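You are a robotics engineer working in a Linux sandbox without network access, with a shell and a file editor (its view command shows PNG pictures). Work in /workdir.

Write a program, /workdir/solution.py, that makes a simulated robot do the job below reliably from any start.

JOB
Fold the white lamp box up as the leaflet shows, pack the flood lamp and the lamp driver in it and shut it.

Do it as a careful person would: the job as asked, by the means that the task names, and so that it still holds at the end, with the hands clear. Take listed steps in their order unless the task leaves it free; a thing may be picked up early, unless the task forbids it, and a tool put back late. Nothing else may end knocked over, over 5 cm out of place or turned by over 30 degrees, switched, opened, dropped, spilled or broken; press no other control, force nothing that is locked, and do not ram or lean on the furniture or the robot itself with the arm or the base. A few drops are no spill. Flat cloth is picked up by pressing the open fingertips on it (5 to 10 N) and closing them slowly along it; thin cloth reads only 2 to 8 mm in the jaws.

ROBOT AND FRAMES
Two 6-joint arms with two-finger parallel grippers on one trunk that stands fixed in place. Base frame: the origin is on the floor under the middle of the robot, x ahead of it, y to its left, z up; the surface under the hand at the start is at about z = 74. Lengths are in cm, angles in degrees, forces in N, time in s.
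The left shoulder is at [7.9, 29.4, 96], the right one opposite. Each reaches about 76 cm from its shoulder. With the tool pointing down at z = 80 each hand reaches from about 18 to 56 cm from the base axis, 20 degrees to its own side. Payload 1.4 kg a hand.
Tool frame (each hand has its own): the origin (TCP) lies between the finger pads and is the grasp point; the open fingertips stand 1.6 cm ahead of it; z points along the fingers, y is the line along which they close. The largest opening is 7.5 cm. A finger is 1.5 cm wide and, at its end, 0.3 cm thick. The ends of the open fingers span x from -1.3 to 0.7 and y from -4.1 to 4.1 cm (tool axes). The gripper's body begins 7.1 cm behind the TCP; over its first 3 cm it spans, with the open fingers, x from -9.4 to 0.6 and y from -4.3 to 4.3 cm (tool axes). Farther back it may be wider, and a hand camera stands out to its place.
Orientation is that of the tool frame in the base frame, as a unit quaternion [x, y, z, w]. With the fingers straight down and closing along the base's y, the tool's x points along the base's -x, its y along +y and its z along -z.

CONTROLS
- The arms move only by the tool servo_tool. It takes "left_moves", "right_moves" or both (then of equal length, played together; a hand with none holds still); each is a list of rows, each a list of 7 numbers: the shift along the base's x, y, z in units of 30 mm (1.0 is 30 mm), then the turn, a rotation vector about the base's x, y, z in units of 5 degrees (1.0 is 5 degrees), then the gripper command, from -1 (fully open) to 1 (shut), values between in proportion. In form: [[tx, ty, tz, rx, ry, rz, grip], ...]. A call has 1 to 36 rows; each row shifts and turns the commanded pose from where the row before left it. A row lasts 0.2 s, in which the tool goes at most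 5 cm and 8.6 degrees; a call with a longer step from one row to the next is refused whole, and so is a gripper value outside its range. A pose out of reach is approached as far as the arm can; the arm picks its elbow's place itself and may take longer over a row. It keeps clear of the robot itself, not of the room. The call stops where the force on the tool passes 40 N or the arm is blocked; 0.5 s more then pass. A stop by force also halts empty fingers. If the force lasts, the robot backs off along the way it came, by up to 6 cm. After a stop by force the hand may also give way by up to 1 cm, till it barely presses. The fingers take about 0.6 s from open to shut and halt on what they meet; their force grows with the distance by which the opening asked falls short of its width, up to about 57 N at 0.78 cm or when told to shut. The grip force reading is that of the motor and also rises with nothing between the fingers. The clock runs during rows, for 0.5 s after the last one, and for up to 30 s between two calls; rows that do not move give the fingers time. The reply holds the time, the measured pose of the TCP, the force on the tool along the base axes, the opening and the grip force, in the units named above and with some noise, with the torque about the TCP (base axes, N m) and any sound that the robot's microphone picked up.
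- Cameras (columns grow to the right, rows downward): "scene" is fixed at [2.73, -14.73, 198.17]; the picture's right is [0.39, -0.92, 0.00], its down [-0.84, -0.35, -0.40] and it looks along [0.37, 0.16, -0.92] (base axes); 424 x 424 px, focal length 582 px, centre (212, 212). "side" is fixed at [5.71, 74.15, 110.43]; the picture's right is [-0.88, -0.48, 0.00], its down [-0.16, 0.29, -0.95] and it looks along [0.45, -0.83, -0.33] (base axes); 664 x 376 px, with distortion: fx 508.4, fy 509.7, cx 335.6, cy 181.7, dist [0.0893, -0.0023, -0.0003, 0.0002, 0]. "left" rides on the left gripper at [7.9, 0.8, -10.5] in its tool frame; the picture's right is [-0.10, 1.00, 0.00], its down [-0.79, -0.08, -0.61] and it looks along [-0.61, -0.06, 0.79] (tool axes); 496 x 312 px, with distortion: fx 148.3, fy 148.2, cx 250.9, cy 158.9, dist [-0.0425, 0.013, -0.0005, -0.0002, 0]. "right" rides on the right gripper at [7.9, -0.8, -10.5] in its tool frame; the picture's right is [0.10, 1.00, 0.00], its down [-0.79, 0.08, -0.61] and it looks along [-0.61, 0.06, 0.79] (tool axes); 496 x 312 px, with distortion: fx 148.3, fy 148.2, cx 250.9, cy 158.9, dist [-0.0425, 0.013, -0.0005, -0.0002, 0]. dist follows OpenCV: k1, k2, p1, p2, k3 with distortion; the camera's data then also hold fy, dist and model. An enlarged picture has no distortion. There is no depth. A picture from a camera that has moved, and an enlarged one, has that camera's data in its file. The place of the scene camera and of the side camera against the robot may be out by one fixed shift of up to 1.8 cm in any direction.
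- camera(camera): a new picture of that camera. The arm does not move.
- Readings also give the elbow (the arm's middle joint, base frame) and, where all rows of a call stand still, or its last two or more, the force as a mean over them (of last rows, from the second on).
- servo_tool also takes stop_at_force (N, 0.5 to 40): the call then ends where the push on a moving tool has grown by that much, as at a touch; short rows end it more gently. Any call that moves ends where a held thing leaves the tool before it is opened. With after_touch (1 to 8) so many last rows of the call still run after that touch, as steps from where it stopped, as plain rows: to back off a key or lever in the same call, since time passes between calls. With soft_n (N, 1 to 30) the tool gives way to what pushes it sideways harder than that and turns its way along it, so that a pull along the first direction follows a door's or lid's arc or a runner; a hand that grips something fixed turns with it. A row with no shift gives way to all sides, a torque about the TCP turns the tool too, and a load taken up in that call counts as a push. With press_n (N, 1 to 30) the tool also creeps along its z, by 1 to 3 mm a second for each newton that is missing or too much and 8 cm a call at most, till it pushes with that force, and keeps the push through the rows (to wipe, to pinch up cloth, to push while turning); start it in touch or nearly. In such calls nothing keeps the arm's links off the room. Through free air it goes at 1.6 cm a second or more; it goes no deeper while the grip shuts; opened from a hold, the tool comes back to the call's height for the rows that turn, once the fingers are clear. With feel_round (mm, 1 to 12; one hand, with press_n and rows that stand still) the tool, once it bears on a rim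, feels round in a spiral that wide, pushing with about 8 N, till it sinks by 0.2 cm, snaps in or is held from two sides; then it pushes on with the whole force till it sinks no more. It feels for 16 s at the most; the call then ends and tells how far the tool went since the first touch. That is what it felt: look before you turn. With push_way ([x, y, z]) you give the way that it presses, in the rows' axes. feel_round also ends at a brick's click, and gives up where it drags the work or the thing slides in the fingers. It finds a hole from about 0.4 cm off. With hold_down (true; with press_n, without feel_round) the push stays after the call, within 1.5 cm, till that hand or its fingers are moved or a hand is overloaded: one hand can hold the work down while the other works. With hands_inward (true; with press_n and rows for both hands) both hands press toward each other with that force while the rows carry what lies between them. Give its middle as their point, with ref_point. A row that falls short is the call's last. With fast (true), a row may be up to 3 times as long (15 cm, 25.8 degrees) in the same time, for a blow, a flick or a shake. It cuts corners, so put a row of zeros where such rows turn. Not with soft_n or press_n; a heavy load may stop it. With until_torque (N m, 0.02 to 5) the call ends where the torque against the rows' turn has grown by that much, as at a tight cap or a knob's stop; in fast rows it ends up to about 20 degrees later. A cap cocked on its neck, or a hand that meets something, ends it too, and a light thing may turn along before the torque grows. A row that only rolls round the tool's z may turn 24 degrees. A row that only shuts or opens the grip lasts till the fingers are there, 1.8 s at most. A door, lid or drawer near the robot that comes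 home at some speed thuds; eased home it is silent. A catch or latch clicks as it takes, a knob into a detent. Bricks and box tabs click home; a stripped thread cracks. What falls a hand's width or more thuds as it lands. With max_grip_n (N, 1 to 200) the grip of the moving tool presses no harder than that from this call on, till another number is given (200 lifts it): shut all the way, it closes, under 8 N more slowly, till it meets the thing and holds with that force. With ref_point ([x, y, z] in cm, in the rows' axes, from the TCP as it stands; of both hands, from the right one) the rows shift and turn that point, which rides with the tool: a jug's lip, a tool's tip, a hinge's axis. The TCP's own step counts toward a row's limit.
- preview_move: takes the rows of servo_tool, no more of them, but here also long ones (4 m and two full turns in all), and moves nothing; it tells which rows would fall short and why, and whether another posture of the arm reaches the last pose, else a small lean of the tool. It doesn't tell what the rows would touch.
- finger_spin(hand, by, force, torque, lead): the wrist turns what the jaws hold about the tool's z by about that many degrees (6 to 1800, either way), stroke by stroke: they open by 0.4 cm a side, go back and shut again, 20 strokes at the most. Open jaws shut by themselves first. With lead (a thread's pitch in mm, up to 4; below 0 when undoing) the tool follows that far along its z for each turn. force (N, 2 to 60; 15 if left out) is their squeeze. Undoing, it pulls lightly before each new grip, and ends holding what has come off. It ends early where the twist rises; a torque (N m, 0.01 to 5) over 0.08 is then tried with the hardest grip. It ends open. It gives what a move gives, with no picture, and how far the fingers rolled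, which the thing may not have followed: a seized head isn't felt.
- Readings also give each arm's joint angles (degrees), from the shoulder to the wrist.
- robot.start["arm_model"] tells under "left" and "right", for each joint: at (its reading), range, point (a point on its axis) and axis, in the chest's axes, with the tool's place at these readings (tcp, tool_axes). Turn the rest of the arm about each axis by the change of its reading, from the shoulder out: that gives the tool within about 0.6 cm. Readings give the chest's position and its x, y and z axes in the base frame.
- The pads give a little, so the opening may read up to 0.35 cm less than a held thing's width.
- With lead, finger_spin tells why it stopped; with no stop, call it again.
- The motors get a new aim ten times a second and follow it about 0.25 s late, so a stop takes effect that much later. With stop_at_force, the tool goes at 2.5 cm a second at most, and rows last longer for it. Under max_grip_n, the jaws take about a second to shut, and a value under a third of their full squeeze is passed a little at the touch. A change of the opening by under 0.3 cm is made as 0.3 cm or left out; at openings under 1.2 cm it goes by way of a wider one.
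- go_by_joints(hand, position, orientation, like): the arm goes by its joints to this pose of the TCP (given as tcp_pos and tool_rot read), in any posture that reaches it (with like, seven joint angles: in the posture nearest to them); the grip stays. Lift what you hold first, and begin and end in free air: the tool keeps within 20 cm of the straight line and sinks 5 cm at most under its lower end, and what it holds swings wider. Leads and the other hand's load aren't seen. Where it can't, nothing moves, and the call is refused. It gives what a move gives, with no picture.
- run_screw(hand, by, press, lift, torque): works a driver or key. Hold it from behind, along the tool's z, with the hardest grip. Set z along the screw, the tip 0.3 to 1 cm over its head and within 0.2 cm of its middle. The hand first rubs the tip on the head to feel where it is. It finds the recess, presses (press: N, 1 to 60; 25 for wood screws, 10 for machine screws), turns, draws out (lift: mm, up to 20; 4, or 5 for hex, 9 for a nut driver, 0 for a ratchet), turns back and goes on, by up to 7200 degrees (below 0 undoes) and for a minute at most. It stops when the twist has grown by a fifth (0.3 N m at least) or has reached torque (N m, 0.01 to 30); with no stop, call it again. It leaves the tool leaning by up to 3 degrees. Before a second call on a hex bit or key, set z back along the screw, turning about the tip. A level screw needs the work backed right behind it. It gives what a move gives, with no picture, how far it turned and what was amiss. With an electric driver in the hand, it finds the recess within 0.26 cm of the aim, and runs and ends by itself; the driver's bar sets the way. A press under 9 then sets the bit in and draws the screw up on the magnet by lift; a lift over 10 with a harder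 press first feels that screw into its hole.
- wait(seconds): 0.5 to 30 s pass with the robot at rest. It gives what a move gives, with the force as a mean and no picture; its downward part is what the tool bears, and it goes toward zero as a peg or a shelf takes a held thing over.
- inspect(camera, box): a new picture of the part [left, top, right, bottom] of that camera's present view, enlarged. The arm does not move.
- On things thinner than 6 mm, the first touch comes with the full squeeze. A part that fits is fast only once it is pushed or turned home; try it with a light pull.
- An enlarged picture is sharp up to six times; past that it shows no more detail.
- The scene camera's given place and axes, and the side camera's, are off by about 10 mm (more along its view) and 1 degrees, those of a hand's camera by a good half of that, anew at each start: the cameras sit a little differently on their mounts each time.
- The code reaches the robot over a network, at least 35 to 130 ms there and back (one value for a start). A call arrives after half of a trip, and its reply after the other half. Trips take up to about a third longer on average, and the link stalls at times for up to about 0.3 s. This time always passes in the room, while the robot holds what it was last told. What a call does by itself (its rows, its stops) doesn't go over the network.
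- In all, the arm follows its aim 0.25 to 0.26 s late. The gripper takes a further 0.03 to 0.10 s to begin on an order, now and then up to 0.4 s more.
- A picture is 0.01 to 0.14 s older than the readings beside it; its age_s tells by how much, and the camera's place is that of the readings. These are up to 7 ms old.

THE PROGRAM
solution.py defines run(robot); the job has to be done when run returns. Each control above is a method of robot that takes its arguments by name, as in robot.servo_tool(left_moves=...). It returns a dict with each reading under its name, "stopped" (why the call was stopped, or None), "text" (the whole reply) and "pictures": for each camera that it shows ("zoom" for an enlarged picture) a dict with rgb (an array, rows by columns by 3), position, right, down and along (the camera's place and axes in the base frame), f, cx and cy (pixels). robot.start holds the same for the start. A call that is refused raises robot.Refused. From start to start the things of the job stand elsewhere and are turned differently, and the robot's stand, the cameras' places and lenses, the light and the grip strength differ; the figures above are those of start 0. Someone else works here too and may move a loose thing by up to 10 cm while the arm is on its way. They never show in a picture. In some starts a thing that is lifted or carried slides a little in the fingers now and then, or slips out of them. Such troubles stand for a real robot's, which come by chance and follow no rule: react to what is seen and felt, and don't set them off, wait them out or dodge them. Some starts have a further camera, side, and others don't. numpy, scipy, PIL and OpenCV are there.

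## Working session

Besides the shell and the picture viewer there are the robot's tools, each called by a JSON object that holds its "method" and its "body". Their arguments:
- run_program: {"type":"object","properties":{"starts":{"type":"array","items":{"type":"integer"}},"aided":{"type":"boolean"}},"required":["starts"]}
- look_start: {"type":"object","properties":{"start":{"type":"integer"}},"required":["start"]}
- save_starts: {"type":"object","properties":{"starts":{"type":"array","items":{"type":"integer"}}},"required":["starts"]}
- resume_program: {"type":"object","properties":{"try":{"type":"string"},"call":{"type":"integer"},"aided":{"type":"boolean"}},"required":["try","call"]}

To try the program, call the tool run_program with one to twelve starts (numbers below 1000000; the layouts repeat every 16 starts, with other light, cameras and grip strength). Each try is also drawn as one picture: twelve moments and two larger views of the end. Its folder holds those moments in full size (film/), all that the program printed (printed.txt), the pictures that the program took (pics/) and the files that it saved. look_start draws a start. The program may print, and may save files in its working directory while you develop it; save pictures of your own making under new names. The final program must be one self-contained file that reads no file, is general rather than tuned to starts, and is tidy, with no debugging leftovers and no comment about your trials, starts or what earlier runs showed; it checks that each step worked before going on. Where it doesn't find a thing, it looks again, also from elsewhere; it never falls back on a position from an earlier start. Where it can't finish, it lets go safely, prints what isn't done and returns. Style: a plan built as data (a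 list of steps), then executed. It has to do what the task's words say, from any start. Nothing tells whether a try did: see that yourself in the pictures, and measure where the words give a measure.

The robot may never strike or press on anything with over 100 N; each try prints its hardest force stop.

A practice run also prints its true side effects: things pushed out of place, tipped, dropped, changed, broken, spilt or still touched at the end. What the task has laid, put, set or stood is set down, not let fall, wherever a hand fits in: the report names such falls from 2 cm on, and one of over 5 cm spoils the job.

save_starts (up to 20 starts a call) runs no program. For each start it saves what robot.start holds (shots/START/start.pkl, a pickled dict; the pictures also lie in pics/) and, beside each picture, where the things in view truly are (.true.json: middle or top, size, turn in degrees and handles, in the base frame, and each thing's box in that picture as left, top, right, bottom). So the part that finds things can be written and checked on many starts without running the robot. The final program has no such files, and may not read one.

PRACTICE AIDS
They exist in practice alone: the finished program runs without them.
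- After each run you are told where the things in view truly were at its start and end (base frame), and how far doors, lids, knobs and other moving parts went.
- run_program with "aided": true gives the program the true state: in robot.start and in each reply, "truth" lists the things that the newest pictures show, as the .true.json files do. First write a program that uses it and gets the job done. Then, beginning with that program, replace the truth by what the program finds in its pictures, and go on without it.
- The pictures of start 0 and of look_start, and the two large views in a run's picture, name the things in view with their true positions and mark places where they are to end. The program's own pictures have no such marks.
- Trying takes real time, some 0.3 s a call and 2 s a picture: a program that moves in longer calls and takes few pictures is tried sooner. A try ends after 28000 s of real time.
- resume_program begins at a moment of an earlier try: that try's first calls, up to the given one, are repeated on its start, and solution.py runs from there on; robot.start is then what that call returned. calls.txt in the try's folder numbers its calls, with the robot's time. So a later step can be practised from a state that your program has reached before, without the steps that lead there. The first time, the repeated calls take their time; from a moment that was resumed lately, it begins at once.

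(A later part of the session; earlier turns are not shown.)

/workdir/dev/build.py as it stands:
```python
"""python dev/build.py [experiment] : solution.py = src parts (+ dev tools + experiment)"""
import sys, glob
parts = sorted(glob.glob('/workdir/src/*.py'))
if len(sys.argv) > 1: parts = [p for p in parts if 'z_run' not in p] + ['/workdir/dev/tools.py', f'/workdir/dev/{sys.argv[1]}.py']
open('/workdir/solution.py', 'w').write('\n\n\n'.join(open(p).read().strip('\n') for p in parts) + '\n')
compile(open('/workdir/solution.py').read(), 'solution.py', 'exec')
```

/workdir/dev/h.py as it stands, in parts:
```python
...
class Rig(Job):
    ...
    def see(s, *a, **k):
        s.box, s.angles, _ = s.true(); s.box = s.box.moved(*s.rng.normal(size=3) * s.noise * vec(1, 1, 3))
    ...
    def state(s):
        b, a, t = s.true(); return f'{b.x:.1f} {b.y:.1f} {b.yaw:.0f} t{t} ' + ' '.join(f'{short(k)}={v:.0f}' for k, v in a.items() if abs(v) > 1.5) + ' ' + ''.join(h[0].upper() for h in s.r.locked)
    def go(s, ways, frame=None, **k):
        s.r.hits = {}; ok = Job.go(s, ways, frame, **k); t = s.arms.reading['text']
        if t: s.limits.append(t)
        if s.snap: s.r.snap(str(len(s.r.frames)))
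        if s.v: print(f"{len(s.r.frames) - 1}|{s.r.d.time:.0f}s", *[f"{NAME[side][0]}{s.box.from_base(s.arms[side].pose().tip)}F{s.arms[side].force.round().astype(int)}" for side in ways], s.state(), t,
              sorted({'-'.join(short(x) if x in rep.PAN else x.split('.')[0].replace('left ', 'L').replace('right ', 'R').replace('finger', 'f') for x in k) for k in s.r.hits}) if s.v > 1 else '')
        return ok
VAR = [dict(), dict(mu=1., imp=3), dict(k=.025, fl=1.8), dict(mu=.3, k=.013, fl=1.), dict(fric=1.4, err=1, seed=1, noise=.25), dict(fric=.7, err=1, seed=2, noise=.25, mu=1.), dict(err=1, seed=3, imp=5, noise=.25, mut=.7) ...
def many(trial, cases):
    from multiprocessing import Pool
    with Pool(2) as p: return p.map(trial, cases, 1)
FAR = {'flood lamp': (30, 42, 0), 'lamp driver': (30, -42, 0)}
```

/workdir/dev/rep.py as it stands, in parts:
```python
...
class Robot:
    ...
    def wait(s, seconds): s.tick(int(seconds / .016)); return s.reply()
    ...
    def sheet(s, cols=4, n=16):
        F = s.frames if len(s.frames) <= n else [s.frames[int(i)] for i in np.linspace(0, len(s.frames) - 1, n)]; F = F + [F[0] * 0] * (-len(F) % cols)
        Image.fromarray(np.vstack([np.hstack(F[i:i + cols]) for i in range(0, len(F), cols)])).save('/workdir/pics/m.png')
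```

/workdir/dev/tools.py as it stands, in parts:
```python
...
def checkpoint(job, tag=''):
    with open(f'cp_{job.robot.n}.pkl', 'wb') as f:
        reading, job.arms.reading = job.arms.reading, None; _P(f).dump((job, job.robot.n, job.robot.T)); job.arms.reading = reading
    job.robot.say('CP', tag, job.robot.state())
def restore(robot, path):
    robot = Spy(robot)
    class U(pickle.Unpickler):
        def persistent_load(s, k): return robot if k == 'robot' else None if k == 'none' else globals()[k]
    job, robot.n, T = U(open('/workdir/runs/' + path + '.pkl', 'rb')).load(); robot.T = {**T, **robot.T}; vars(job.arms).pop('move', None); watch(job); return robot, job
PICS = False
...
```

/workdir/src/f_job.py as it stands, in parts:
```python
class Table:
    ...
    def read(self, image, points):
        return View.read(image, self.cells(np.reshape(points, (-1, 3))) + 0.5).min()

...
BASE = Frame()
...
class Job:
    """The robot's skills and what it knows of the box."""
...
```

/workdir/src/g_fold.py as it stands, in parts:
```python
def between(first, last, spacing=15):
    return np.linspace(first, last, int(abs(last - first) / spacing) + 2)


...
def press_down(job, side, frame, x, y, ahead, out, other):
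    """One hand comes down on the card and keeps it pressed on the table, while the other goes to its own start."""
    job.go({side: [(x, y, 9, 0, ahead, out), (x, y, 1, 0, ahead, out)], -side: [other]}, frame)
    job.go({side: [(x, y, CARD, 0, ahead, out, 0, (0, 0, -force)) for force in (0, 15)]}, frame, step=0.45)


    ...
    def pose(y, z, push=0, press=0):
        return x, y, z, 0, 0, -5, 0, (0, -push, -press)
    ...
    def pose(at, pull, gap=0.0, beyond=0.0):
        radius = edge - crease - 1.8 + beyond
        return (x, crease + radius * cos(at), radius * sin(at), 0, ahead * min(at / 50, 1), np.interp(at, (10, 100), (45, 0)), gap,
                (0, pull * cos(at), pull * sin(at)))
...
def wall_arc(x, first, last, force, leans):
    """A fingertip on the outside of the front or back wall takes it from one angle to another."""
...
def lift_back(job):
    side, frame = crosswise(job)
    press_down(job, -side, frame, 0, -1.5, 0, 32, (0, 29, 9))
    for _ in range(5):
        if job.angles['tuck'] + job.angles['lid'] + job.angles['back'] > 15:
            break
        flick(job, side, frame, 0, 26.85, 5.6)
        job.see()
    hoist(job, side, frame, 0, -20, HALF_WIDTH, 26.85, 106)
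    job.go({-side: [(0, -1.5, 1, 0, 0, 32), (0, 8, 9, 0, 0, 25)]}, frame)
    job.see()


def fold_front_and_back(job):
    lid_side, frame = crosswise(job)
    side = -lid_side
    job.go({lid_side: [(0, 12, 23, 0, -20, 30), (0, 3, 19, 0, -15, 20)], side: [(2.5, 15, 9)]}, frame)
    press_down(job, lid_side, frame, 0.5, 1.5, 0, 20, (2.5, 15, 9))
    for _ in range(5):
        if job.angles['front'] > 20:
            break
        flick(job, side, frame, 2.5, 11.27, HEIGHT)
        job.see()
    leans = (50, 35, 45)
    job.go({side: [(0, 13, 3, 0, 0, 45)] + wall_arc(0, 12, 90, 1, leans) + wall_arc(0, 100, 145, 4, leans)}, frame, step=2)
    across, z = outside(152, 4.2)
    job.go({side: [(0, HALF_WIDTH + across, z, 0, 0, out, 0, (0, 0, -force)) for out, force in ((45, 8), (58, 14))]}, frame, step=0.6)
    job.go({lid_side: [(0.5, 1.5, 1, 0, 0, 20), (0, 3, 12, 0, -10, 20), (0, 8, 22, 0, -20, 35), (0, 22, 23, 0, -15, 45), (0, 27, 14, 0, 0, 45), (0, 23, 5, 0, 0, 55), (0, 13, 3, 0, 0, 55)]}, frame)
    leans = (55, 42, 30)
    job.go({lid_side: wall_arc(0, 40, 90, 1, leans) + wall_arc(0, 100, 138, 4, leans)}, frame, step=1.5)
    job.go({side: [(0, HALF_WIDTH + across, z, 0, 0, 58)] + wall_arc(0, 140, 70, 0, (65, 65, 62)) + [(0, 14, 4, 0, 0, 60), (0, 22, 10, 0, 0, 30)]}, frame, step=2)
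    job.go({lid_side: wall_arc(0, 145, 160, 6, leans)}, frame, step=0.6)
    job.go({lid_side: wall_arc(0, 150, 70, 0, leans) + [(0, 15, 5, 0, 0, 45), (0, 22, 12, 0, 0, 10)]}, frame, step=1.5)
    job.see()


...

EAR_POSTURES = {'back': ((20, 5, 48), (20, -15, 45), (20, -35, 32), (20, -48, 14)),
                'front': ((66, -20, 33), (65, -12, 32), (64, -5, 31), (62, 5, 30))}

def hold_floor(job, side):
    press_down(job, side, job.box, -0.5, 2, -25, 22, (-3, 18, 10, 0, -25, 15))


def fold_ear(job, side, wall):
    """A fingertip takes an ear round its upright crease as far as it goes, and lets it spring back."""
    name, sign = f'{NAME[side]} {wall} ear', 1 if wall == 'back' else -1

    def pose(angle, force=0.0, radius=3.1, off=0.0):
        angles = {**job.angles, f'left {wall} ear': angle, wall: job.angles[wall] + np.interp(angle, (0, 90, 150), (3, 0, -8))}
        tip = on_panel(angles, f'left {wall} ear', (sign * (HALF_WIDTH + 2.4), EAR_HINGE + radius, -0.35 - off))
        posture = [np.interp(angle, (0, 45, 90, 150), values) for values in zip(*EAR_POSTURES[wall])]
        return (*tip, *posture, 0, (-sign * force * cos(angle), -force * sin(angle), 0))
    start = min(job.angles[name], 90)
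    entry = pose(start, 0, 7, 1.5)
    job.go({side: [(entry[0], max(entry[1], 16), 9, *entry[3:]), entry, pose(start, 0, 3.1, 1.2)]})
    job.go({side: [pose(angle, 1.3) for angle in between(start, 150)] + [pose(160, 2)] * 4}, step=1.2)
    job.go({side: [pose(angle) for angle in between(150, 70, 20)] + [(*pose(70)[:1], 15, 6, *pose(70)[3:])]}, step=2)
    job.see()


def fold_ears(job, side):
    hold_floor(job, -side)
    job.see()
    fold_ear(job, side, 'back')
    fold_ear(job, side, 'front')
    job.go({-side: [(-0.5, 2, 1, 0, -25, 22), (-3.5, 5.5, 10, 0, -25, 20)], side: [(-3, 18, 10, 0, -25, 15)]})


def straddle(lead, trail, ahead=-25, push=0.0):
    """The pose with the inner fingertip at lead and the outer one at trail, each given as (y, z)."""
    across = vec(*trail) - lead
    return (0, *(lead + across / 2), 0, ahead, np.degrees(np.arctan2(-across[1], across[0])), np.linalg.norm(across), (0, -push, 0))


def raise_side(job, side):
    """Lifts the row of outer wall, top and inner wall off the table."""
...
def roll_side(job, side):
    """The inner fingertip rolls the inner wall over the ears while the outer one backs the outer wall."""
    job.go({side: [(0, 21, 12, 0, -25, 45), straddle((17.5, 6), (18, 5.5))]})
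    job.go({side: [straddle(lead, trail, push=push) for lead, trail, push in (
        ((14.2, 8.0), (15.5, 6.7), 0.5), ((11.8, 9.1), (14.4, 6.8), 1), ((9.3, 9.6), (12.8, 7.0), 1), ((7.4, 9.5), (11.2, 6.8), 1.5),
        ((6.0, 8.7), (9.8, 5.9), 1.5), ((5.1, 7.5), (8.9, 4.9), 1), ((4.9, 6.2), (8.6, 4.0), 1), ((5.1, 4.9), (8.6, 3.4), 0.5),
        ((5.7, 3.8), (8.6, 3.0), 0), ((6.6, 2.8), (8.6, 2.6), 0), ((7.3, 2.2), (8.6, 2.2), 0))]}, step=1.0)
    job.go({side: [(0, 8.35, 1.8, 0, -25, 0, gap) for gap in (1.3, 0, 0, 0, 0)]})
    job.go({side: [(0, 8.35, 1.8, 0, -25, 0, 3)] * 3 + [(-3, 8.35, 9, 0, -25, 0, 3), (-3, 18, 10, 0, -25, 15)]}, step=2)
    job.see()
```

```bash
cd /workdir && python - <<'EOF'
s=open('src/g_fold.py').read()
s=s.replace("""EAR_POSTURES = {'back': ((20, 5, 48), (20, -15, 45), (20, -35, 32), (20, -48, 14)),
                'front': ((66, -20, 33), (65, -12, 32), (64, -5, 31), (62, 5, 30))}""","""EAR_POSTURES = {'back': ((10, 15, 42), (15, -12, 55), (25, -44, 40), (22, -48, 33)),
                'front': ((66, -20, 33), (65, -12, 32), (64, -5, 31), (62, 5, 30))}""")
s=s.replace("press_down(job, side, job.box, -0.5, 2, -25, 22, (-3, 18, 10, 0, -25, 15))","press_down(job, side, job.box, -1.2, 1.5, -21, 16, (-3, 20, 11, 0, -25, 15))")
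s=s.replace("for angle in between(start, 150)] + [pose(160, 2)] * 4}","for angle in between(start, 140)] + [pose(146, 1.5)] * 4}").replace("between(150, 70, 20)] + [(*pose(70)","between(140, 70, 20)] + [(*pose(70)")
i=s.index("def fold_ears"); j=s.index("def straddle")
s=s[:i]+'''def leave_floor(job, side):
    job.go({side: [(-1.2, 1.5, 1, 0, -21, 16), (-4.5, 4.5, 11, 0, -21, 16)], -side: [(-3, 22, 13, 0, -25, 15)]})


'''+s[j:]
s=s.replace("""    job.go({side: [(0, 8.35, 1.8, 0, -25, 0, 3)] * 3 + [(-3, 8.35, 9, 0, -25, 0, 3), (-3, 18, 10, 0, -25, 15)]}, step=2)
    job.see()
""","""    job.see()


def leave_wall(job, side):
    job.go({side: [(0, 8.35, 2.2, 0, -25, 0, 3)] * 3 + [(-3, 8.35, 9, 0, -25, 0, 3), (-3, 18, 11, 0, -25, 15)]}, step=2)
    job.see()
""")
s=s.replace("job.go({lid_side: wall_arc(0, 145, 160, 6, leans)}, frame, step=0.6)\n","job.go({lid_side: wall_arc(0, 145, 160, 6, leans)}, frame, step=0.6)\n    job.robot.wait(seconds=8)\n")
open('src/g_fold.py','w').write(s)
EOF
cat > /tmp/r5.py <<'EOF'
exec(open('/workdir/dev/h.py').read())
A={'front':90,'back':84,'lid':1,'left front ear':-13,'right front ear':-13}
def trial(P,v=0):
    g=Rig(v,yaw=0,x=37,y=0,snap=v,angles=A,**{**P,**FAR}); g.r.VIEW=dict(az=170,el=30,at=(0,0,6),half=20); g.go({1:[(32,22,12)],-1:[(32,22,12)]},BASE)
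    hold_floor(g,-1); g.see(); fold_ear(g,1,'back'); fold_ear(g,1,'front'); leave_floor(g,-1)
    hold_floor(g,1); g.see(); fold_ear(g,-1,'back'); fold_ear(g,-1,'front'); a=g.state(); raise_side(g,-1); leave_floor(g,1)
    hold_floor(g,-1); g.see(); raise_side(g,1); roll_side(g,1); g.go({-1:[(-1.2, 1.5, 1, 0, -21, 16), (-4.5, 4.5, 15, 0, -21, 16),(-3,21,15,0,-25,30)]}); roll_side(g,-1); leave_wall(g,1); leave_wall(g,-1)
    return g if v else (a,'\n   ',g.state(),round(g.r.d.time),g.limits[:1])
if len(sys.argv)>1:
    for r in many(trial,VAR): print(*r)
else: trial({},2).r.sheet(4,12)
EOF
python /tmp/r5.py | cut -c1-250; python /tmp/r5.py all
```

```text
0|1s l[-5.1 22.  12.1]F[0 0 0] r[ -5.1 -22.   12.1]F[0 0 0] 37.0 0.0 0 t0 front=90 back=83 lfe=-13 rfe=-13   []
1|4s r[-1.3 -1.6  1. ]F[0 0 0] l[-3.1 20.  10.9]F[0 0 0] 37.0 0.0 0 t0 front=90 back=83 lfe=-13 rfe=-13   []
2|6s r[-1.3 -1.6  0.4]F[ 0  0 18] 37.0 -0.0 0 t0 front=90 back=81 lfe=-13 rfe=-13   ['box-Rf-1']
3|8s l[ 6.8 11.4  2.2]F[0 0 0] 37.0 -0.0 0 t0 front=90 back=78 lfe=-13 rfe=-13   ['box-Rf-1']
4|13s l[3.9 5.9 3.2]F[-2  1  2] 37.0 -0.0 0 t0 front=90 back=66 lid=-2 lfe=-13 lbe=138 rfe=-13   ['box-Rf-1', 'lbe-Lf-1', 'lbe-Lf1', 'lid-Rf-1']
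5|16s l[ 2.8 15.   6. ]F[0 0 0] 37.0 -0.0 0 t0 front=90 back=76 lid=-2 lfe=-13 lbe=85 rfe=-13   ['box-Rf-1', 'lbe-Lf-1']
6|18s l[-7.4 11.   2.6]F[0 0 0] 37.0 -0.0 0 t0 front=90 back=77 lid=-2 lfe=-13 lbe=85 rfe=-13   ['box-Rf-1']
7|22s l[-3.6  6.7  2.6]F[1 4 1] 37.0 -0.1 0 t0 front=82 back=77 lid=-2 lfe=145 lbe=85 rfe=-13   ['Lf-1-lfe', 'Lf1-lfe', 'box-Rf-1']
8|25s l[-2.2 15.   5.9]F[0 0 0] 37.0 -0.1 0 t0 front=83 back=77 lid=-2 lfe=89 lbe=85 rfe=-13   ['Lf-1-lfe', 'Lf1-lfe', 'box-Rf-1']
9|28s r[-4.3 -4.3 11.1]F[0 0 0] l[-3. 22. 13.]F[0 0 0] 37.0 -0.1 0 t0 front=83 back=77 lid=-2 lfe=89 lbe=85 rfe=-13   ['box-Rf-1']
10|30s l[-1.4  1.6  1. ]F[0 0 0] r[ -3.1 -20.   10.9]F[0 0 0] 37.0 -0.1 0 t0 front=83 back=77 lid=-2 lfe=89 lbe=85 rfe=-13   []
11|32s l[-1.3  1.6  0.4]F[ 0  0 18] 37.0 -0.1 0 t0 front=83 back=79 lid=-2 lfe=89 lbe=85 rfe=-13   ['box-Lf1']
12|35s r[  6.9 -11.4   2.2]F[0 0 0] 37.0 -0.1 0 t0 front=83 back=79 lid=-2 lfe=89 lbe=85 rfe=-13   ['box-Lf1']
13|40s r[ 4.  -5.9  3.3]F[-2  0  2] 37.0 -0.1 0 t0 front=83 back=65 lfe=88 lbe=85 rfe=-12 rbe=139   ['Lf1-lid', 'box-Lf1', 'rbe-Rf-1', 'rbe-Rf1']
14|42s r[  2.9 -15.    6. ]F[0 0 0] 37.0 -0.1 0 t0 front=83 back=79 lfe=88 lbe=85 rfe=-12 rbe=85   ['box-Lf1', 'rbe-Rf1']
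15|45s r[ -7.6 -11.    2.4]F[0 0 0] 37.0 -0.1 0 t0 front=83 back=79 lfe=88 lbe=85 rfe=-12 rbe=85   ['box-Lf1']
16|49s r[-3.7 -6.3  3. ]F[ 2 -2  2] 37.0 -0.0 0 t0 front=77 back=78 lfe=88 lbe=85 rfe=147 rbe=85   ['Rf-1-rfe', 'Rf1-rfe', 'box-Lf1']
17|51s r[ -2.5 -15.    5.9]F[0 0 0] 37.0 -0.0 0 t0 front=81 back=79 lfe=88 lbe=85 rfe=90 rbe=85   ['Rf-1-rfe', 'Rf1-rfe', 'box-Lf1']
18|54s r[ -2.6 -22.5   1.1]F[0 0 0] 37.0 -0.0 0 t0 front=81 back=79 lfe=88 lbe=85 rfe=90 rbe=85   ['box-Lf1']
19|57s r[ -2.6 -21.4   0. ]F[ -1 -11   7] 37.0 -0.0 0 t0 front=82 back=78 lfe=88 lbe=85 rfe=90 rbe=85   ['Rf1-riw', 'Rf1-table', 'box-Lf1']
20|60s r[ -2.5 -17.1   5.7]F[0 0 0] 37.1 0.1 0 t0 front=82 back=78 lfe=88 lbe=85 rfe=90 rbe=85 rt=7 ri=15   ['Rf1-riw', 'Rf1-table', 'box-Lf1']
21|61s r[ -2.6 -23.5   5. ]F[0 0 0] 37.1 0.1 0 t0 front=82 back=79 lfe=88 lbe=85 rfe=90 rbe=85 rt=7 ri=15   ['box-Lf1']
22|63s r[ -0.1 -19.    2.3]F[0 0 0] 37.1 0.1 0 t0 front=82 back=79 lfe=88 lbe=85 rfe=90 rbe=85 rt=7 ri=15   ['box-Lf1']
23|65s r[  0.  -18.4   3. ]F[ 2 -3  2] 37.1 0.1 0 t0 front=82 back=79 lfe=88 lbe=85 rfe=90 rbe=85 rt=12 ri=30   ['Rf-1-riw', 'Rf1-riw', 'box-Lf1']
24|68s r[  0.6 -15.3   9. ]F[1 0 0] 37.1 0.1 1 t0 front=82 back=78 lfe=88 lbe=85 rfe=90 rbe=85 ro=41 rt=9 ri=18   ['Rf-1-riw', 'Rf1-riw', 'box-Lf1']
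25|70s r[  0.1 -17.   12.1]F[0 0 0] 37.1 0.1 1 t0 front=82 back=79 lfe=88 lbe=85 rfe=90 rbe=85 ro=41 rt=8 ri=16   ['box-Lf1']
26|71s l[-4.3  4.3 11.1]F[0 0 0] r[ -3.  -21.9  13. ]F[0 0 0] 37.1 0.1 1 t0 front=82 back=79 lfe=88 lbe=85 rfe=90 rbe=85 ro=40 rt=8 ri=16   ['box-Lf1']
27|74s r[-1.4 -1.6  1. ]F[0 0 0] l[-3.1 20.  10.9]F[0 0 0] 37.1 0.1 1 t0 front=82 back=79 lfe=88 lbe=85 rfe=90 rbe=85 ro=40 rt=8 ri=16   []
28|75s r[-1.3 -1.6  0.4]F[ 0  0 18] 37.1 0.1 1 t0 front=82 back=79 lfe=88 lbe=85 rfe=90 rbe=85 ro=40 rt=8 ri=16   ['box-Rf-1']
29|77s l[-2.6 22.5  1.1]F[0 0 0] 37.1 0.1 1 t0 front=82 back=79 lfe=88 lbe=85 rfe=90 rbe=85 ro=40 rt=8 ri=16   ['box-Rf-1']
30|80s l[-2.6 21.4  0. ]F[-1 11  6] 37.1 0.0 1 t0 front=82 back=79 lfe=88 lbe=85 rfe=90 rbe=85 ro=40 rt=8 ri=16   ['Lf-1-liw', 'Lf-1-table', 'box-Rf-1']
31|83s l[-2.4 16.6  5.7]F[0 0 0] 37.1 -0.0 1 t0 front=82 back=79 lfe=88 lbe=85 lt=6 li=14 rfe=90 rbe=85 ro=40 rt=8 ri=16   ['Lf-1-liw', 'Lf-1-table', 'box-Rf-1']
32|84s l[-2.6 23.5  5.1]F[0 0 0] 37.1 -0.0 1 t0 front=82 back=79 lfe=88 lbe=85 lt=6 li=14 rfe=90 rbe=85 ro=40 rt=8 ri=16   ['box-Rf-1']
33|86s l[-0.1 19.   2.3]F[0 0 0] 37.1 -0.0 1 t0 front=82 back=79 lfe=88 lbe=85 lt=6 li=14 rfe=90 rbe=85 ro=40 rt=8 ri=16   ['box-Rf-1']
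34|88s l[-0.  18.4  3. ]F[-2  3  2] 37.2 -0.0 1 t0 front=83 back=79 lfe=88 lbe=84 lt=11 li=31 rfe=90 rbe=85 ro=40 rt=7 ri=16   ['Lf-1-liw', 'Lf1-liw', 'box-Rf-1']
35|91s l[ 0.7 15.2  9. ]F[3 6 4] 37.3 -0.0 0 t0 front=83 back=79 lfe=89 lbe=85 lo=42 lt=9 li=17 rfe=90 rbe=85 ro=39 rt=7 ri=16   ['Lf-1-liw', 'Lf1-liw', 'box-Rf-1']
36|93s l[ 0.1 17.  12.1]F[0 0 0] 37.3 -0.0 0 t0 front=83 back=78 lfe=89 lbe=85 lo=40 lt=7 li=16 rfe=90 rbe=85 ro=39 rt=7 ri=16   ['box-Rf-1']
37|94s l[-0.1 17.9  5.7]F[0 0 0] 37.2 -0.0 0 t0 front=83 back=79 lfe=89 lbe=85 lo=39 lt=7 li=15 rfe=90 rbe=85 ro=39 rt=7 ri=16   ['box-Rf-1']
38|100s l[1.  7.9 3.2]F[-1  1  6] 37.3 -0.1 -0 t0 front=83 back=80 lfe=89 lbe=91 lo=89 lt=77 li=92 rfe=90 rbe=85 ro=40 rt=7 ri=16   ['Lf-1-liw', 'Lf1-low', 'box-Rf-1']
39|101s l[1.1 8.2 3.1]F[0 4 4] 37.3 -0.1 -0 t0 front=83 back=81 lfe=89 lbe=90 lo=90 lt=60 li=120 rfe=90 rbe=85 ro=40 rt=7 ri=16 L  ['Lf-1-liw', 'Lf-1-lwt', 'Lf1-low', 'Lf1-lwt', 'box-Rf-1']
40|104s r[ -2.9 -21.1  14.9]F[0 0 0] 37.4 -0.3 -0 t0 front=83 back=81 lfe=89 lbe=89 lo=90 lt=39 li=141 rfe=89 rbe=85 ro=39 rt=7 ri=16 L  ['Lf-1-liw', 'Lf-1-lwt', 'Lf1-low', 'Lf1-lwt', 'box-Rf-1']
41|106s r[ -0.1 -17.8   5.8]F[0 0 0] 37.5 -0.3 -0 t0 front=83 back=81 lfe=89 lbe=89 lo=90 lt=38 li=141 rfe=89 rbe=85 ro=39 rt=7 ri=16 L  ['Lf-1-liw', 'Lf-1-lwt', 'Lf1-low', 'Lf1-lwt']
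42|111s r[ 0.7 -8.1  3. ]F[ 0 -1  3] 37.6 -0.1 -0 t0 front=83 back=81 lfe=89 lbe=90 lo=91 lt=33 li=146 rfe=89 rbe=91 ro=90 rt=79 ri=90 L  ['Lf-1-liw', 'Lf-1-lwt', 'Lf1-low', 'Lf1-lwt', 'Rf-1-row', 'Rf1-riw']
43|112s r[ 0.8 -8.4  2.8]F[ 0 -2  2] 37.6 -0.1 -0 t0 front=84 back=82 lfe=89 lbe=90 lo=91 lt=33 li=147 rfe=89 rbe=91 ro=90 rt=72 ri=109 RL  ['Lf-1-liw', 'Lf-1-lwt', 'Lf1-low', 'Lf1-lwt', 'Rf-1-row', 'Rf1-riw', 'Rf1-rwt']
44|115s l[-3.  18.1 10.9]F[0 0 0] 37.7 -0.0 0 t0 front=84 back=82 lfe=89 lbe=89 lo=89 lt=59 li=118 rfe=89 rbe=89 ro=90 rt=70 ri=111 RL  ['Rf-1-row', 'Rf-1-rwt', 'Rf1-riw', 'Rf1-rwt']
45|118s r[ -3.  -18.1  10.9]F[0 0 0] 37.8 -0.1 0 t0 front=84 back=82 lfe=89 lbe=89 lo=89 lt=59 li=118 rfe=89 rbe=89 ro=89 rt=72 ri=105 RL  []
37.0 -0.0 0 t0 front=81 back=79 lfe=88 lbe=85 rfe=90 rbe=85  
    37.8 -0.1 0 t0 front=84 back=82 lfe=89 lbe=89 lo=89 lt=59 li=118 rfe=89 rbe=89 ro=89 rt=72 ri=105 LR 118 []
37.1 -0.2 0 t0 front=81 back=79 lfe=74 lbe=85 rfe=88 rbe=85  
    37.4 -0.7 3 t0 front=85 back=81 lfe=55 lbe=63 lw=2 rfe=64 rbe=70 rw=2  190 []
37.0 -0.0 0 t0 front=83 back=79 lfe=82 lbe=84 rfe=85 rbe=84  
    37.9 0.2 1 t0 front=83 back=81 lfe=89 lbe=89 lo=89 lt=63 li=114 rfe=89 rbe=89 ro=89 rt=68 ri=108 LR 136 []
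37.0 -0.0 0 t0 front=81 back=79 lfe=91 lbe=85 rfe=93 rbe=86  
    37.7 0.1 1 t0 front=83 back=82 lfe=89 lbe=89 lo=89 lt=55 li=122 rfe=89 rbe=89 ro=89 rt=69 ri=109 LR 118 []
37.0 0.0 0 t0 front=81 back=79 lfe=82 lbe=85 rfe=92 rbe=86  
    38.1 0.0 -0 t0 front=83 back=81 lfe=89 lbe=89 lo=89 lt=59 li=118 rfe=89 rbe=89 ro=89 rt=65 ri=112 LR 136 []
37.1 -0.1 0 t0 front=82 back=80 lid=-2 lfe=71 lbe=84 rfe=87 rbe=84  
    41.4 11.0 -15 t0 front=83 back=78 lid=-2 lfe=63 lbe=60 lt=8 li=13 rfe=88 rbe=88 ro=48 rt=30 ri=65 rw=-7  137 []
37.0 -0.1 0 t0 front=81 back=78 lfe=86 lbe=85 rfe=87 rbe=84  
    37.2 -1.3 -4 t0 front=87 back=76 lfe=62 lbe=84 lw=2 rfe=75 rbe=60  190 []
37.1 -0.0 0 t0 front=85 back=78 lfe=20 lbe=85 rfe=80 rbe=86  
    40.2 13.1 -12 t0 front=82 back=78 lfe=19 lbe=84 li=9 rfe=80 rbe=77 ro=37 rt=30 ri=56  128 []
```

```bash
cd /workdir && cat > dev/e18.py <<'EOF'
Job.see = true_see; PICS = True
def run(robot):
    robot, g = restore(robot, '021_start0/cp_84'); g.see()
    hold_floor(g,-1); g.see(); fold_ear(g,1,'back'); fold_ear(g,1,'front'); leave_floor(g,-1)
    hold_floor(g,1); g.see(); fold_ear(g,-1,'back'); fold_ear(g,-1,'front'); checkpoint(g, 'ears'); raise_side(g,-1); leave_floor(g,1)
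    hold_floor(g,-1); g.see(); raise_side(g,1); checkpoint(g, 'raised'); roll_side(g,1); g.go({-1:[(-1.2, 1.5, 1, 0, -21, 16), (-4.5, 4.5, 15, 0, -21, 16),(-3,21,15,0,-25,30)]}); roll_side(g,-1); leave_wall(g,1); leave_wall(g,-1)
    checkpoint(g, 'rolled')
EOF
python dev/build.py e18
```

```text
(no output)
```

{"method": "resume_program", "body": {"try": "021_start0", "call": 84, "aided": true}}

```text
start 0: the program ran to its end; ended at 269 s after 77 calls; force stops 0; side effects: none; picture: runs/023_start0/film.png
truly, at the start (base frame, cm): white lamp box middle [44.1, 5.0, 74.1], turned -27.0 degrees; flood lamp middle [42.2, 34.8, 75.2], turned 115.0 degrees; white lamp box inside top [44.3, 5.4, 74.2], turned -27.0 degrees; lamp driver middle [49.5, -24.1, 74.9], turned 42.0 degrees; white lamp box left back ear middle [38.3, 16.9, 74.1], turned to 0.0 degrees (shut 90.0, open 0.0); white lamp box left lid wing middle [42.5, 24.2, 74.1], turned to 0.0 degrees (shut 90.0, open 0.0); white lamp box left inner wall middle [27.8, 13.2, 74.1], turned to -0.0 degrees (shut 90.0, open 0.0); white lamp box left wall top middle [30.7, 11.8, 74.1], turned to -0.0 degrees (shut 90.0, open 0.0); white lamp box left outer wall middle [33.7, 10.3, 74.1], turned to -0.0 degrees (shut 90.0, open 0.0); white lamp box front wall middle [40.4, -2.3, 74.1], turned to 0.0 degrees (shut 90.0, open 0.0); white lamp box left front ear middle [31.1, 2.6, 74.1], turned to -0.0 degrees (shut 90.0, open 0.0); white lamp box back wall middle [47.8, 12.4, 74.1], turned to -0.0 degrees (shut 90.0, open 0.0); white lamp box lid middle [51.4, 19.6, 74.1], turned to -0.0 degrees (shut 90.0, open 0.0); white lamp box right front ear middle [50.0, -6.9, 74.1], turned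 to -0.0 degrees (shut 90.0, open 0.0); white lamp box tuck flap middle [54.9, 26.5, 74.1], turned to -0.0 degrees (shut 90.0, open 0.0); white lamp box right outer wall middle [54.6, -0.2, 74.1], turned to -0.0 degrees (shut 90.0, open 0.0)
truly, at the end (base frame, cm): white lamp box middle [33.8, 1.0, 74.1], turned -92.0 degrees; flood lamp middle [39.1, 35.0, 75.2], turned 179.0 degrees; white lamp box inside top [34.2, 1.0, 74.2], turned -92.0 degrees; lamp driver middle [40.1, -32.9, 74.9], turned 0.0 degrees; white lamp box right inner wall middle [33.3, -11.3, 81.5], turned to 66.9 degrees (shut 90.0, open 0.0); white lamp box left wall top middle [34.2, 11.0, 80.4], turned to 1.5 degrees (shut 90.0, open 0.0); white lamp box left inner wall middle [34.2, 9.3, 83.1], turned to 46.3 degrees (shut 90.0, open 0.0); white lamp box right wall top middle [33.3, -12.3, 78.5], turned to 1.5 degrees (shut 90.0, open 0.0); white lamp box left front ear middle [30.1, 9.6, 77.7], turned to 87.4 degrees (shut 90.0, open 0.0); white lamp box left outer wall middle [34.2, 10.2, 77.1], turned to 77.4 degrees (shut 90.0, open 0.0); white lamp box right outer wall middle [33.4, -9.9, 76.2], turned to 43.5 degrees (shut 90.0, open 0.0); white lamp box left back ear middle [39.1, 9.2, 77.8], turned to 88.0 degrees (shut 90.0, open 0.0); white lamp box right back ear middle [38.4, -8.1, 77.7], turned to 74.9 degrees (shut 90.0, open 0.0); white lamp box right front ear middle [29.1, -8.1, 77.6], turned to 65.6 degrees (shut 90.0, open 0.0); white lamp box right lid wing middle [44.8, -9.5, 83.4], turned to 0.9 degrees (shut 90.0, open 0.0); white lamp box left lid wing middle [45.6, 10.6, 83.4], turned to 0.1 degrees (shut 90.0, open 0.0)
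truly, parts that move: white lamp box left back ear turns from 90 (shut) to 0 (open) degrees: 0 at the start, -6.9 to 151.8 on the way, 88 at the end; white lamp box left lid wing turns from 90 (shut) to 0 (open) degrees: 0 at the start, 0 to 0.1 on the way, 0.1 at the end; white lamp box left inner wall turns from 90 (shut) to 0 (open) degrees: -0 at the start, -0 to 76.9 on the way, 46.3 at the end; white lamp box left wall top turns from 90 (shut) to 0 (open) degrees: -0 at the start, -0.1 to 10 on the way, 1.5 at the end; white lamp box left outer wall turns from 90 (shut) to 0 (open) degrees: -0 at the start, -0.1 to 132.8 on the way, 77.4 at the end; white lamp box front wall turns from 90 (shut) to 0 (open) degrees: 0 at the start, -0.1 to 153.4 on the way, 50.2 at the end; white lamp box left front ear turns from 90 (shut) to 0 (open) degrees: -0 at the start, -28 to 154.2 on the way, 87.4 at the end; white lamp box back wall turns from 90 (shut) to 0 (open) degrees: -0 at the start, -0 to 146.5 on the way, 49.1 at the end
```

```bash
cd /workdir && grep -v SEE runs/023_start0/log.txt | cut -c1-230
```

```text
87:143s   r[-1.6 -2.   0.8]e[-0.4 -0.5 -0.2]F[-1  0  0] l[-2.9 20.  10.9]e[ 0.1 -0.  -0.1]F[ 0 -1  0] box 36.4 -0.5 2 t0 front=91 back=77 tuck=3 lfe=-13 lbe=-1 rfe=-13 rbe=-1 rw=1
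88:145s   r[-1.5 -1.9 -0.1]e[-0.3 -0.4 -0.2]F[ 0  1 18] box 36.4 -0.5 2 t0 front=91 back=77 tuck=3 lfe=-13 lbe=-1 rfe=-13 rbe=-1 rw=1
91:148s   l[ 7.1 11.4  2. ]e[-0.1 -0.1 -0.1]F[1 0 0] box 36.4 -0.5 2 t0 front=91 back=77 tuck=3 lfe=-13 lbe=-1 rfe=-13 rbe=-1 rw=1
92:153s   l[4.7 5.9 3.6]e[ 0.7 -0.1  0.6]F[-1  0  0] box 36.4 -0.5 2 t0 front=91 back=61 tuck=3 lfe=-13 lbe=141 rfe=-13 rbe=-1 rw=1
93:155s   l[ 3.  15.   5.8]e[ 0.1  0.  -0.2]F[0 0 0] box 36.4 -0.5 2 t0 front=91 back=61 tuck=3 lfe=-13 lbe=74 rfe=-13 rbe=-1 rw=1
96:158s   l[-7.  10.9  2.7]e[ 0.2 -0.1  0.1]F[0 0 2] box 36.4 -0.5 2 t0 front=91 back=61 tuck=3 lfe=-11 lbe=74 rfe=-13 rbe=-1 rw=1
97:162s   l[-6.3  8.   1.8]e[-3.1  1.8 -0.9]F[-4  6  2] box 36.4 -0.6 2 t0 front=94 back=61 tuck=3 lfe=31 lbe=74 lt=1 rfe=-13 rbe=-1 rw=1
98:165s   l[-2.2 14.9  5.9]e[ 0.1 -0.1 -0.1]F[ 0  0 -1] box 36.5 -0.6 2 t0 front=91 back=61 tuck=3 lfe=13 lbe=74 lt=1 rfe=-13 rbe=-1 rw=1
101:168s   r[-4.2 -4.  11.4]e[0.3 0.5 0.4]F[0 1 0] l[-3.1 22.2 13.1]e[-0.1  0.2  0.1]F[1 0 0] box 36.5 -0.6 2 t0 front=91 back=61 tuck=3 lfe=13 lbe=74 lt=1 rfe=-13 rbe=-1 rw=1
102:171s   l[-1.8  1.9  0.7]e[-0.6  0.4 -0.3]F[0 0 1] r[ -2.7 -19.9  11.3]e[0.3 0.1 0.3]F[2 1 0] box 36.5 -0.6 2 t0 front=91 back=61 tuck=3 lfe=13 lbe=74 lt=1 rfe=-13 rbe=-1 rw=1
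103:173s   l[-1.6  1.8 -0.1]e[-0.4  0.3 -0.3]F[ 0  0 18] box 36.5 -0.6 2 t0 front=91 back=61 tuck=3 lfe=13 lbe=74 lt=1 rfe=-13 rbe=-1 rw=1
106:176s   r[  7.3 -11.3   1. ]e[-0.4  0.1 -0.5]F[2 1 0] box 36.5 -0.6 2 t0 front=91 back=61 tuck=3 lfe=13 lbe=74 lt=1 rfe=-13 rw=1
107:181s   r[ 5.5 -6.   3.9]e[0.7 0.1 0.6]F[-1  0  1] box 36.5 -0.6 2 t0 front=91 back=50 tuck=3 lfe=13 lbe=74 lt=1 rfe=-13 rbe=142 rw=1
108:184s   r[  4.1 -15.    5.9]e[ 0.3  0.  -0.1]F[ 0  0 -1] box 36.5 -0.6 2 t0 front=91 back=56 tuck=3 lfe=13 lbe=74 lt=1 rfe=-13 rbe=75 rw=1
111:186s   r[ -7.  -10.9   2.8]e[0.2 0.1 0.2]F[-1  0  2] box 36.5 -0.6 2 t0 front=91 back=56 tuck=3 lfe=13 lbe=74 lt=1 rfe=-10 rbe=75 rw=1
112:190s   r[-6.3 -7.5  2.2]e[-3.  -1.6 -0.5]F[-4 -8  2] box 36.5 -0.5 2 t0 front=96 back=56 tuck=3 lfe=13 lbe=74 lt=1 rfe=31 rbe=75 rw=1 ro=-1 rt=2
113:193s   r[ -2.3 -14.9   5.9]e[ 0.   0.1 -0.1]F[ 0 -1 -2] box 36.5 -0.5 3 t0 front=91 back=56 tuck=3 lfe=13 lbe=74 lt=1 rfe=12 rbe=75 rw=1 rt=1
115:193s CP ears box 36.5 -0.5 3 t0 front=91 back=56 tuck=3 lfe=13 lbe=74 lt=1 rfe=12 rbe=75 rw=1 rt=1
116:196s   r[ -2.7 -22.6   1.2]e[-0.2 -0.2  0.2]F[0 1 1] box 36.5 -0.5 3 t0 front=91 back=56 tuck=3 lfe=13 lbe=74 lt=1 rfe=12 rbe=75 rw=1 rt=1
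117:199s   r[ -2.1 -21.1  -0.3]e[ 0.3  0.4 -0.3]F[  0 -12   2] box 36.5 -0.5 3 t0 front=91 back=56 tuck=3 lfe=13 lbe=74 lt=1 rfe=12 rbe=75 rw=1 rt=1
118:202s   r[ -2.  -17.4   5.4]e[0.4 0.9 0.5]F[ 0 -3  2] box 36.5 -0.5 3 t0 front=91 back=56 tuck=3 lfe=13 lbe=74 lt=1 rfe=12 rbe=75 rw=1 rt=11 ri=59
119:203s   r[ -2.6 -23.6   5.1]e[-0.1 -0.2  0.1]F[-1  0  1] box 36.5 -0.5 3 t0 front=90 back=56 tuck=3 lfe=13 lbe=74 lt=1 rfe=12 rbe=75 rw=1 ri=26
122:205s   r[ -0.  -18.9   2.5]e[-0.   0.1  0.2]F[0 0 2] box 36.5 -0.5 3 t0 front=90 back=56 tuck=3 lfe=13 lbe=74 lt=1 rfe=12 rbe=75 rw=1 ri=26
123:207s   r[  0.3 -18.5   2.8]e[0.3 0.5 0.5]F[ 0 -2  4] box 36.5 -0.5 3 t0 front=90 back=56 tuck=3 lfe=13 lbe=74 lt=1 rfe=12 rbe=75 rw=1 ri=42
124:211s   r[  0.5 -15.2   9. ]e[ 0.5 -0.4  0.2]F[ 0  1 -1] box 36.3 -0.7 1 t0 front=68 back=60 tuck=3 lfe=13 lbe=74 rfe=68 rbe=75 rw=1 ro=47 rt=2 ri=19
125:212s   r[  0.2 -16.8  12.3]e[0.1 0.3 0.2]F[0 1 0] box 36.3 -0.7 1 t0 front=70 back=60 tuck=3 lfe=13 lbe=74 rfe=60 rbe=75 rw=1 ro=35 rt=1 ri=17
128:214s   l[-4.3  4.2 11.1]e[ 0.2 -0.3  0.1]F[ 0  0 -1] r[ -2.9 -22.   13.2]e[0.1 0.  0.2]F[1 0 0] box 36.3 -0.7 1 t0 front=70 back=60 tuck=3 lfe=13 lbe=74 rfe=60 rbe=75 rw=1 ro=34 rt=1 ri=17
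129:217s   r[-1.6 -1.8  0.8]e[-0.4 -0.3 -0.2]F[1 0 0] l[-3.  19.9 11. ]e[-0.  -0.1 -0. ]F[1 0 0] box 36.3 -0.7 1 t0 front=70 back=60 tuck=3 lfe=13 lbe=74 rfe=60 rbe=75 rw=1 ro=34 rt=1 ri=17
130:219s   r[-1.5 -1.7 -0.1]e[-0.3 -0.3 -0.2]F[ 0  0 18] box 36.3 -0.7 1 t0 front=70 back=60 tuck=3 lfe=13 lbe=74 rfe=60 rbe=75 rw=1 ro=34 rt=1 ri=17
133:221s   l[-2.7 22.6  1. ]e[-0.2  0.1 -0. ]F[0 0 1] box 36.3 -0.7 1 t0 front=70 back=60 tuck=3 lfe=13 lbe=74 rfe=60 rbe=75 rw=1 ro=34 rt=1 ri=17
134:224s   l[-2.2 21.1 -0.3]e[ 0.3 -0.3 -0.3]F[-1 13  4] box 36.3 -0.7 1 t0 front=70 back=60 tuck=3 lfe=13 lbe=74 rfe=59 rbe=75 rw=1 ro=34 rt=1 ri=17
135:226s   l[-2.1 17.5  5.4]e[ 0.4 -0.8  0.5]F[0 2 3] box 36.3 -0.7 1 t0 front=70 back=60 tuck=3 lfe=13 lbe=74 lt=10 li=59 rfe=59 rbe=75 rw=1 ro=34 rt=1 ri=17
136:228s   l[-2.6 23.8  4.8]e[-0.1  0.3 -0.2]F[-1 -1  0] box 36.3 -0.7 1 t0 front=70 back=60 tuck=3 lfe=13 lbe=74 li=26 rfe=59 rbe=75 rw=1 ro=34 rt=1 ri=17
139:230s   l[-0.3 19.   2.3]e[-0.3  0.  -0. ]F[1 1 1] box 36.3 -0.7 1 t0 front=70 back=60 tuck=3 lfe=13 lbe=74 li=26 rfe=59 rbe=75 rw=1 ro=34 rt=1 ri=17
140:232s   l[ 0.1 18.4  2.7]e[ 0.1 -0.5  0.4]F[1 1 3] box 36.3 -0.7 1 t0 front=70 back=60 tuck=3 lfe=13 lbe=74 li=42 rfe=59 rbe=75 rw=1 ro=34 rt=1 ri=17
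141:236s   l[-0.1 15.2  8.5]e[-0.1  0.5 -0.3]F[ 1 -1 -2] box 36.0 -0.5 3 t0 front=61 back=60 tuck=3 lfe=59 lbe=74 lo=42 lt=3 li=23 rfe=43 rbe=75 rw=1 ro=27 rt=1 ri=17
142:237s   l[ 0.4 16.8 12.3]e[ 0.4 -0.3  0.2]F[ 0  0 -2] box 36.0 -0.5 3 t0 front=61 back=60 tuck=3 lfe=54 lbe=74 lo=37 lt=1 li=17 rfe=43 rbe=75 rw=1 ro=27 rt=1 ri=17
144:237s CP raised box 36.0 -0.5 3 t0 front=61 back=60 tuck=3 lfe=54 lbe=74 lo=37 lt=1 li=17 rfe=43 rbe=75 rw=1 ro=27 rt=1 ri=17
145:240s   l[-0.4 17.8  5.5]e[-0.4  0.1 -0.3]F[1 1 1] box 36.0 -0.5 3 t0 front=61 back=60 tuck=3 lfe=54 lbe=74 lo=36 lt=1 li=17 rfe=43 rbe=75 rw=1 ro=27 rt=1 ri=17
146:245s   TEXT stopped in row 24 (left hand): the held thing left the tool; the commanded pose is now the measured one
146:245s   l[1.4 4.2 4.6]e[0. 0. 0.]F[-1 -1  2] box 36.0 -0.5 3 t0 front=54 back=52 tuck=3 lfe=154 lbe=152 lo=131 lt=8 li=77 rfe=43 rbe=75 rw=1 ro=29 rt=1 ri=17
147:247s   TEXT left hand out of reach, approached as far as the arm can: row 1 (row 1: the arm would meet the other arm; short by 3.7 cm and 7.0 degrees)
147:247s   l[1.5 4.  4.7]e[0. 0. 0.]F[ 1 -1  2] box 36.0 -0.5 3 t0 front=51 back=49 tuck=3 lfe=152 lbe=150 lo=132 lt=6 li=67 rfe=43 rbe=75 rw=1 ro=29 rt=1 ri=17
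150:248s   TEXT right hand out of reach, approached as far as the arm can: row 1 (row 1: the arm would meet the other arm; short by 11.3 cm and 19.0 degrees)
150:248s   r[-1.2 -1.6  0.2]e[0. 0. 0.]F[-1 -1  3] box 36.0 -0.5 3 t0 front=51 back=49 tuck=3 lfe=152 lbe=150 lo=132 lt=6 li=67 rfe=43 rbe=75 rw=1 ro=29 rt=1 ri=17
151:250s   r[ -0.9 -18.4   5.2]e[-0.9 -0.7 -0.5]F[0 0 0] box 36.0 -0.5 3 t0 front=51 back=49 tuck=3 lfe=152 lbe=151 lo=132 lt=6 li=65 rfe=43 rbe=75 rw=1 ro=29 rt=1 ri=17
152:256s   r[-0.2 -7.3  5.1]e[-0.2  0.7  2.9]F[-8 -7 25] box 36.0 -0.5 3 t0 front=49 back=48 tuck=3 lfe=151 lbe=150 lo=133 lt=6 li=60 rfe=93 rbe=93 rw=1 ro=92 rt=12 ri=110
153:262s   r[-0.1 -7.6  5. ]e[-0.1  0.7  3.2]F[-9 -7 28] box 36.1 -0.4 3 t0 front=50 back=49 tuck=3 lfe=152 lbe=151 lo=133 lt=6 li=59 rfe=90 rbe=90 rw=1 ro=90 rt=11 ri=112
156:266s   l[-3.1 18.6 10.7]e[-0.1  0.6 -0.3]F[ 1 -1  0] box 36.1 -0.4 4 t0 front=50 back=49 tuck=3 lfe=88 lbe=151 lo=79 lt=2 li=47 rfe=90 rbe=90 ro=90 rt=11 ri=113
159:269s   r[ -3.1 -18.6  10.9]e[-0.1 -0.6 -0.1]F[1 1 0] box 33.8 1.0 -2 t0 front=50 back=49 tuck=3 lfe=87 lbe=88 lo=77 lt=2 li=46 rfe=66 rbe=75 ro=44 rt=2 ri=67
161:269s CP rolled box 33.8 1.0 -2 t0 front=50 back=49 tuck=3 lfe=87 lbe=88 lo=77 lt=2 li=46 rfe=66 rbe=75 ro=44 rt=2 ri=67
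```

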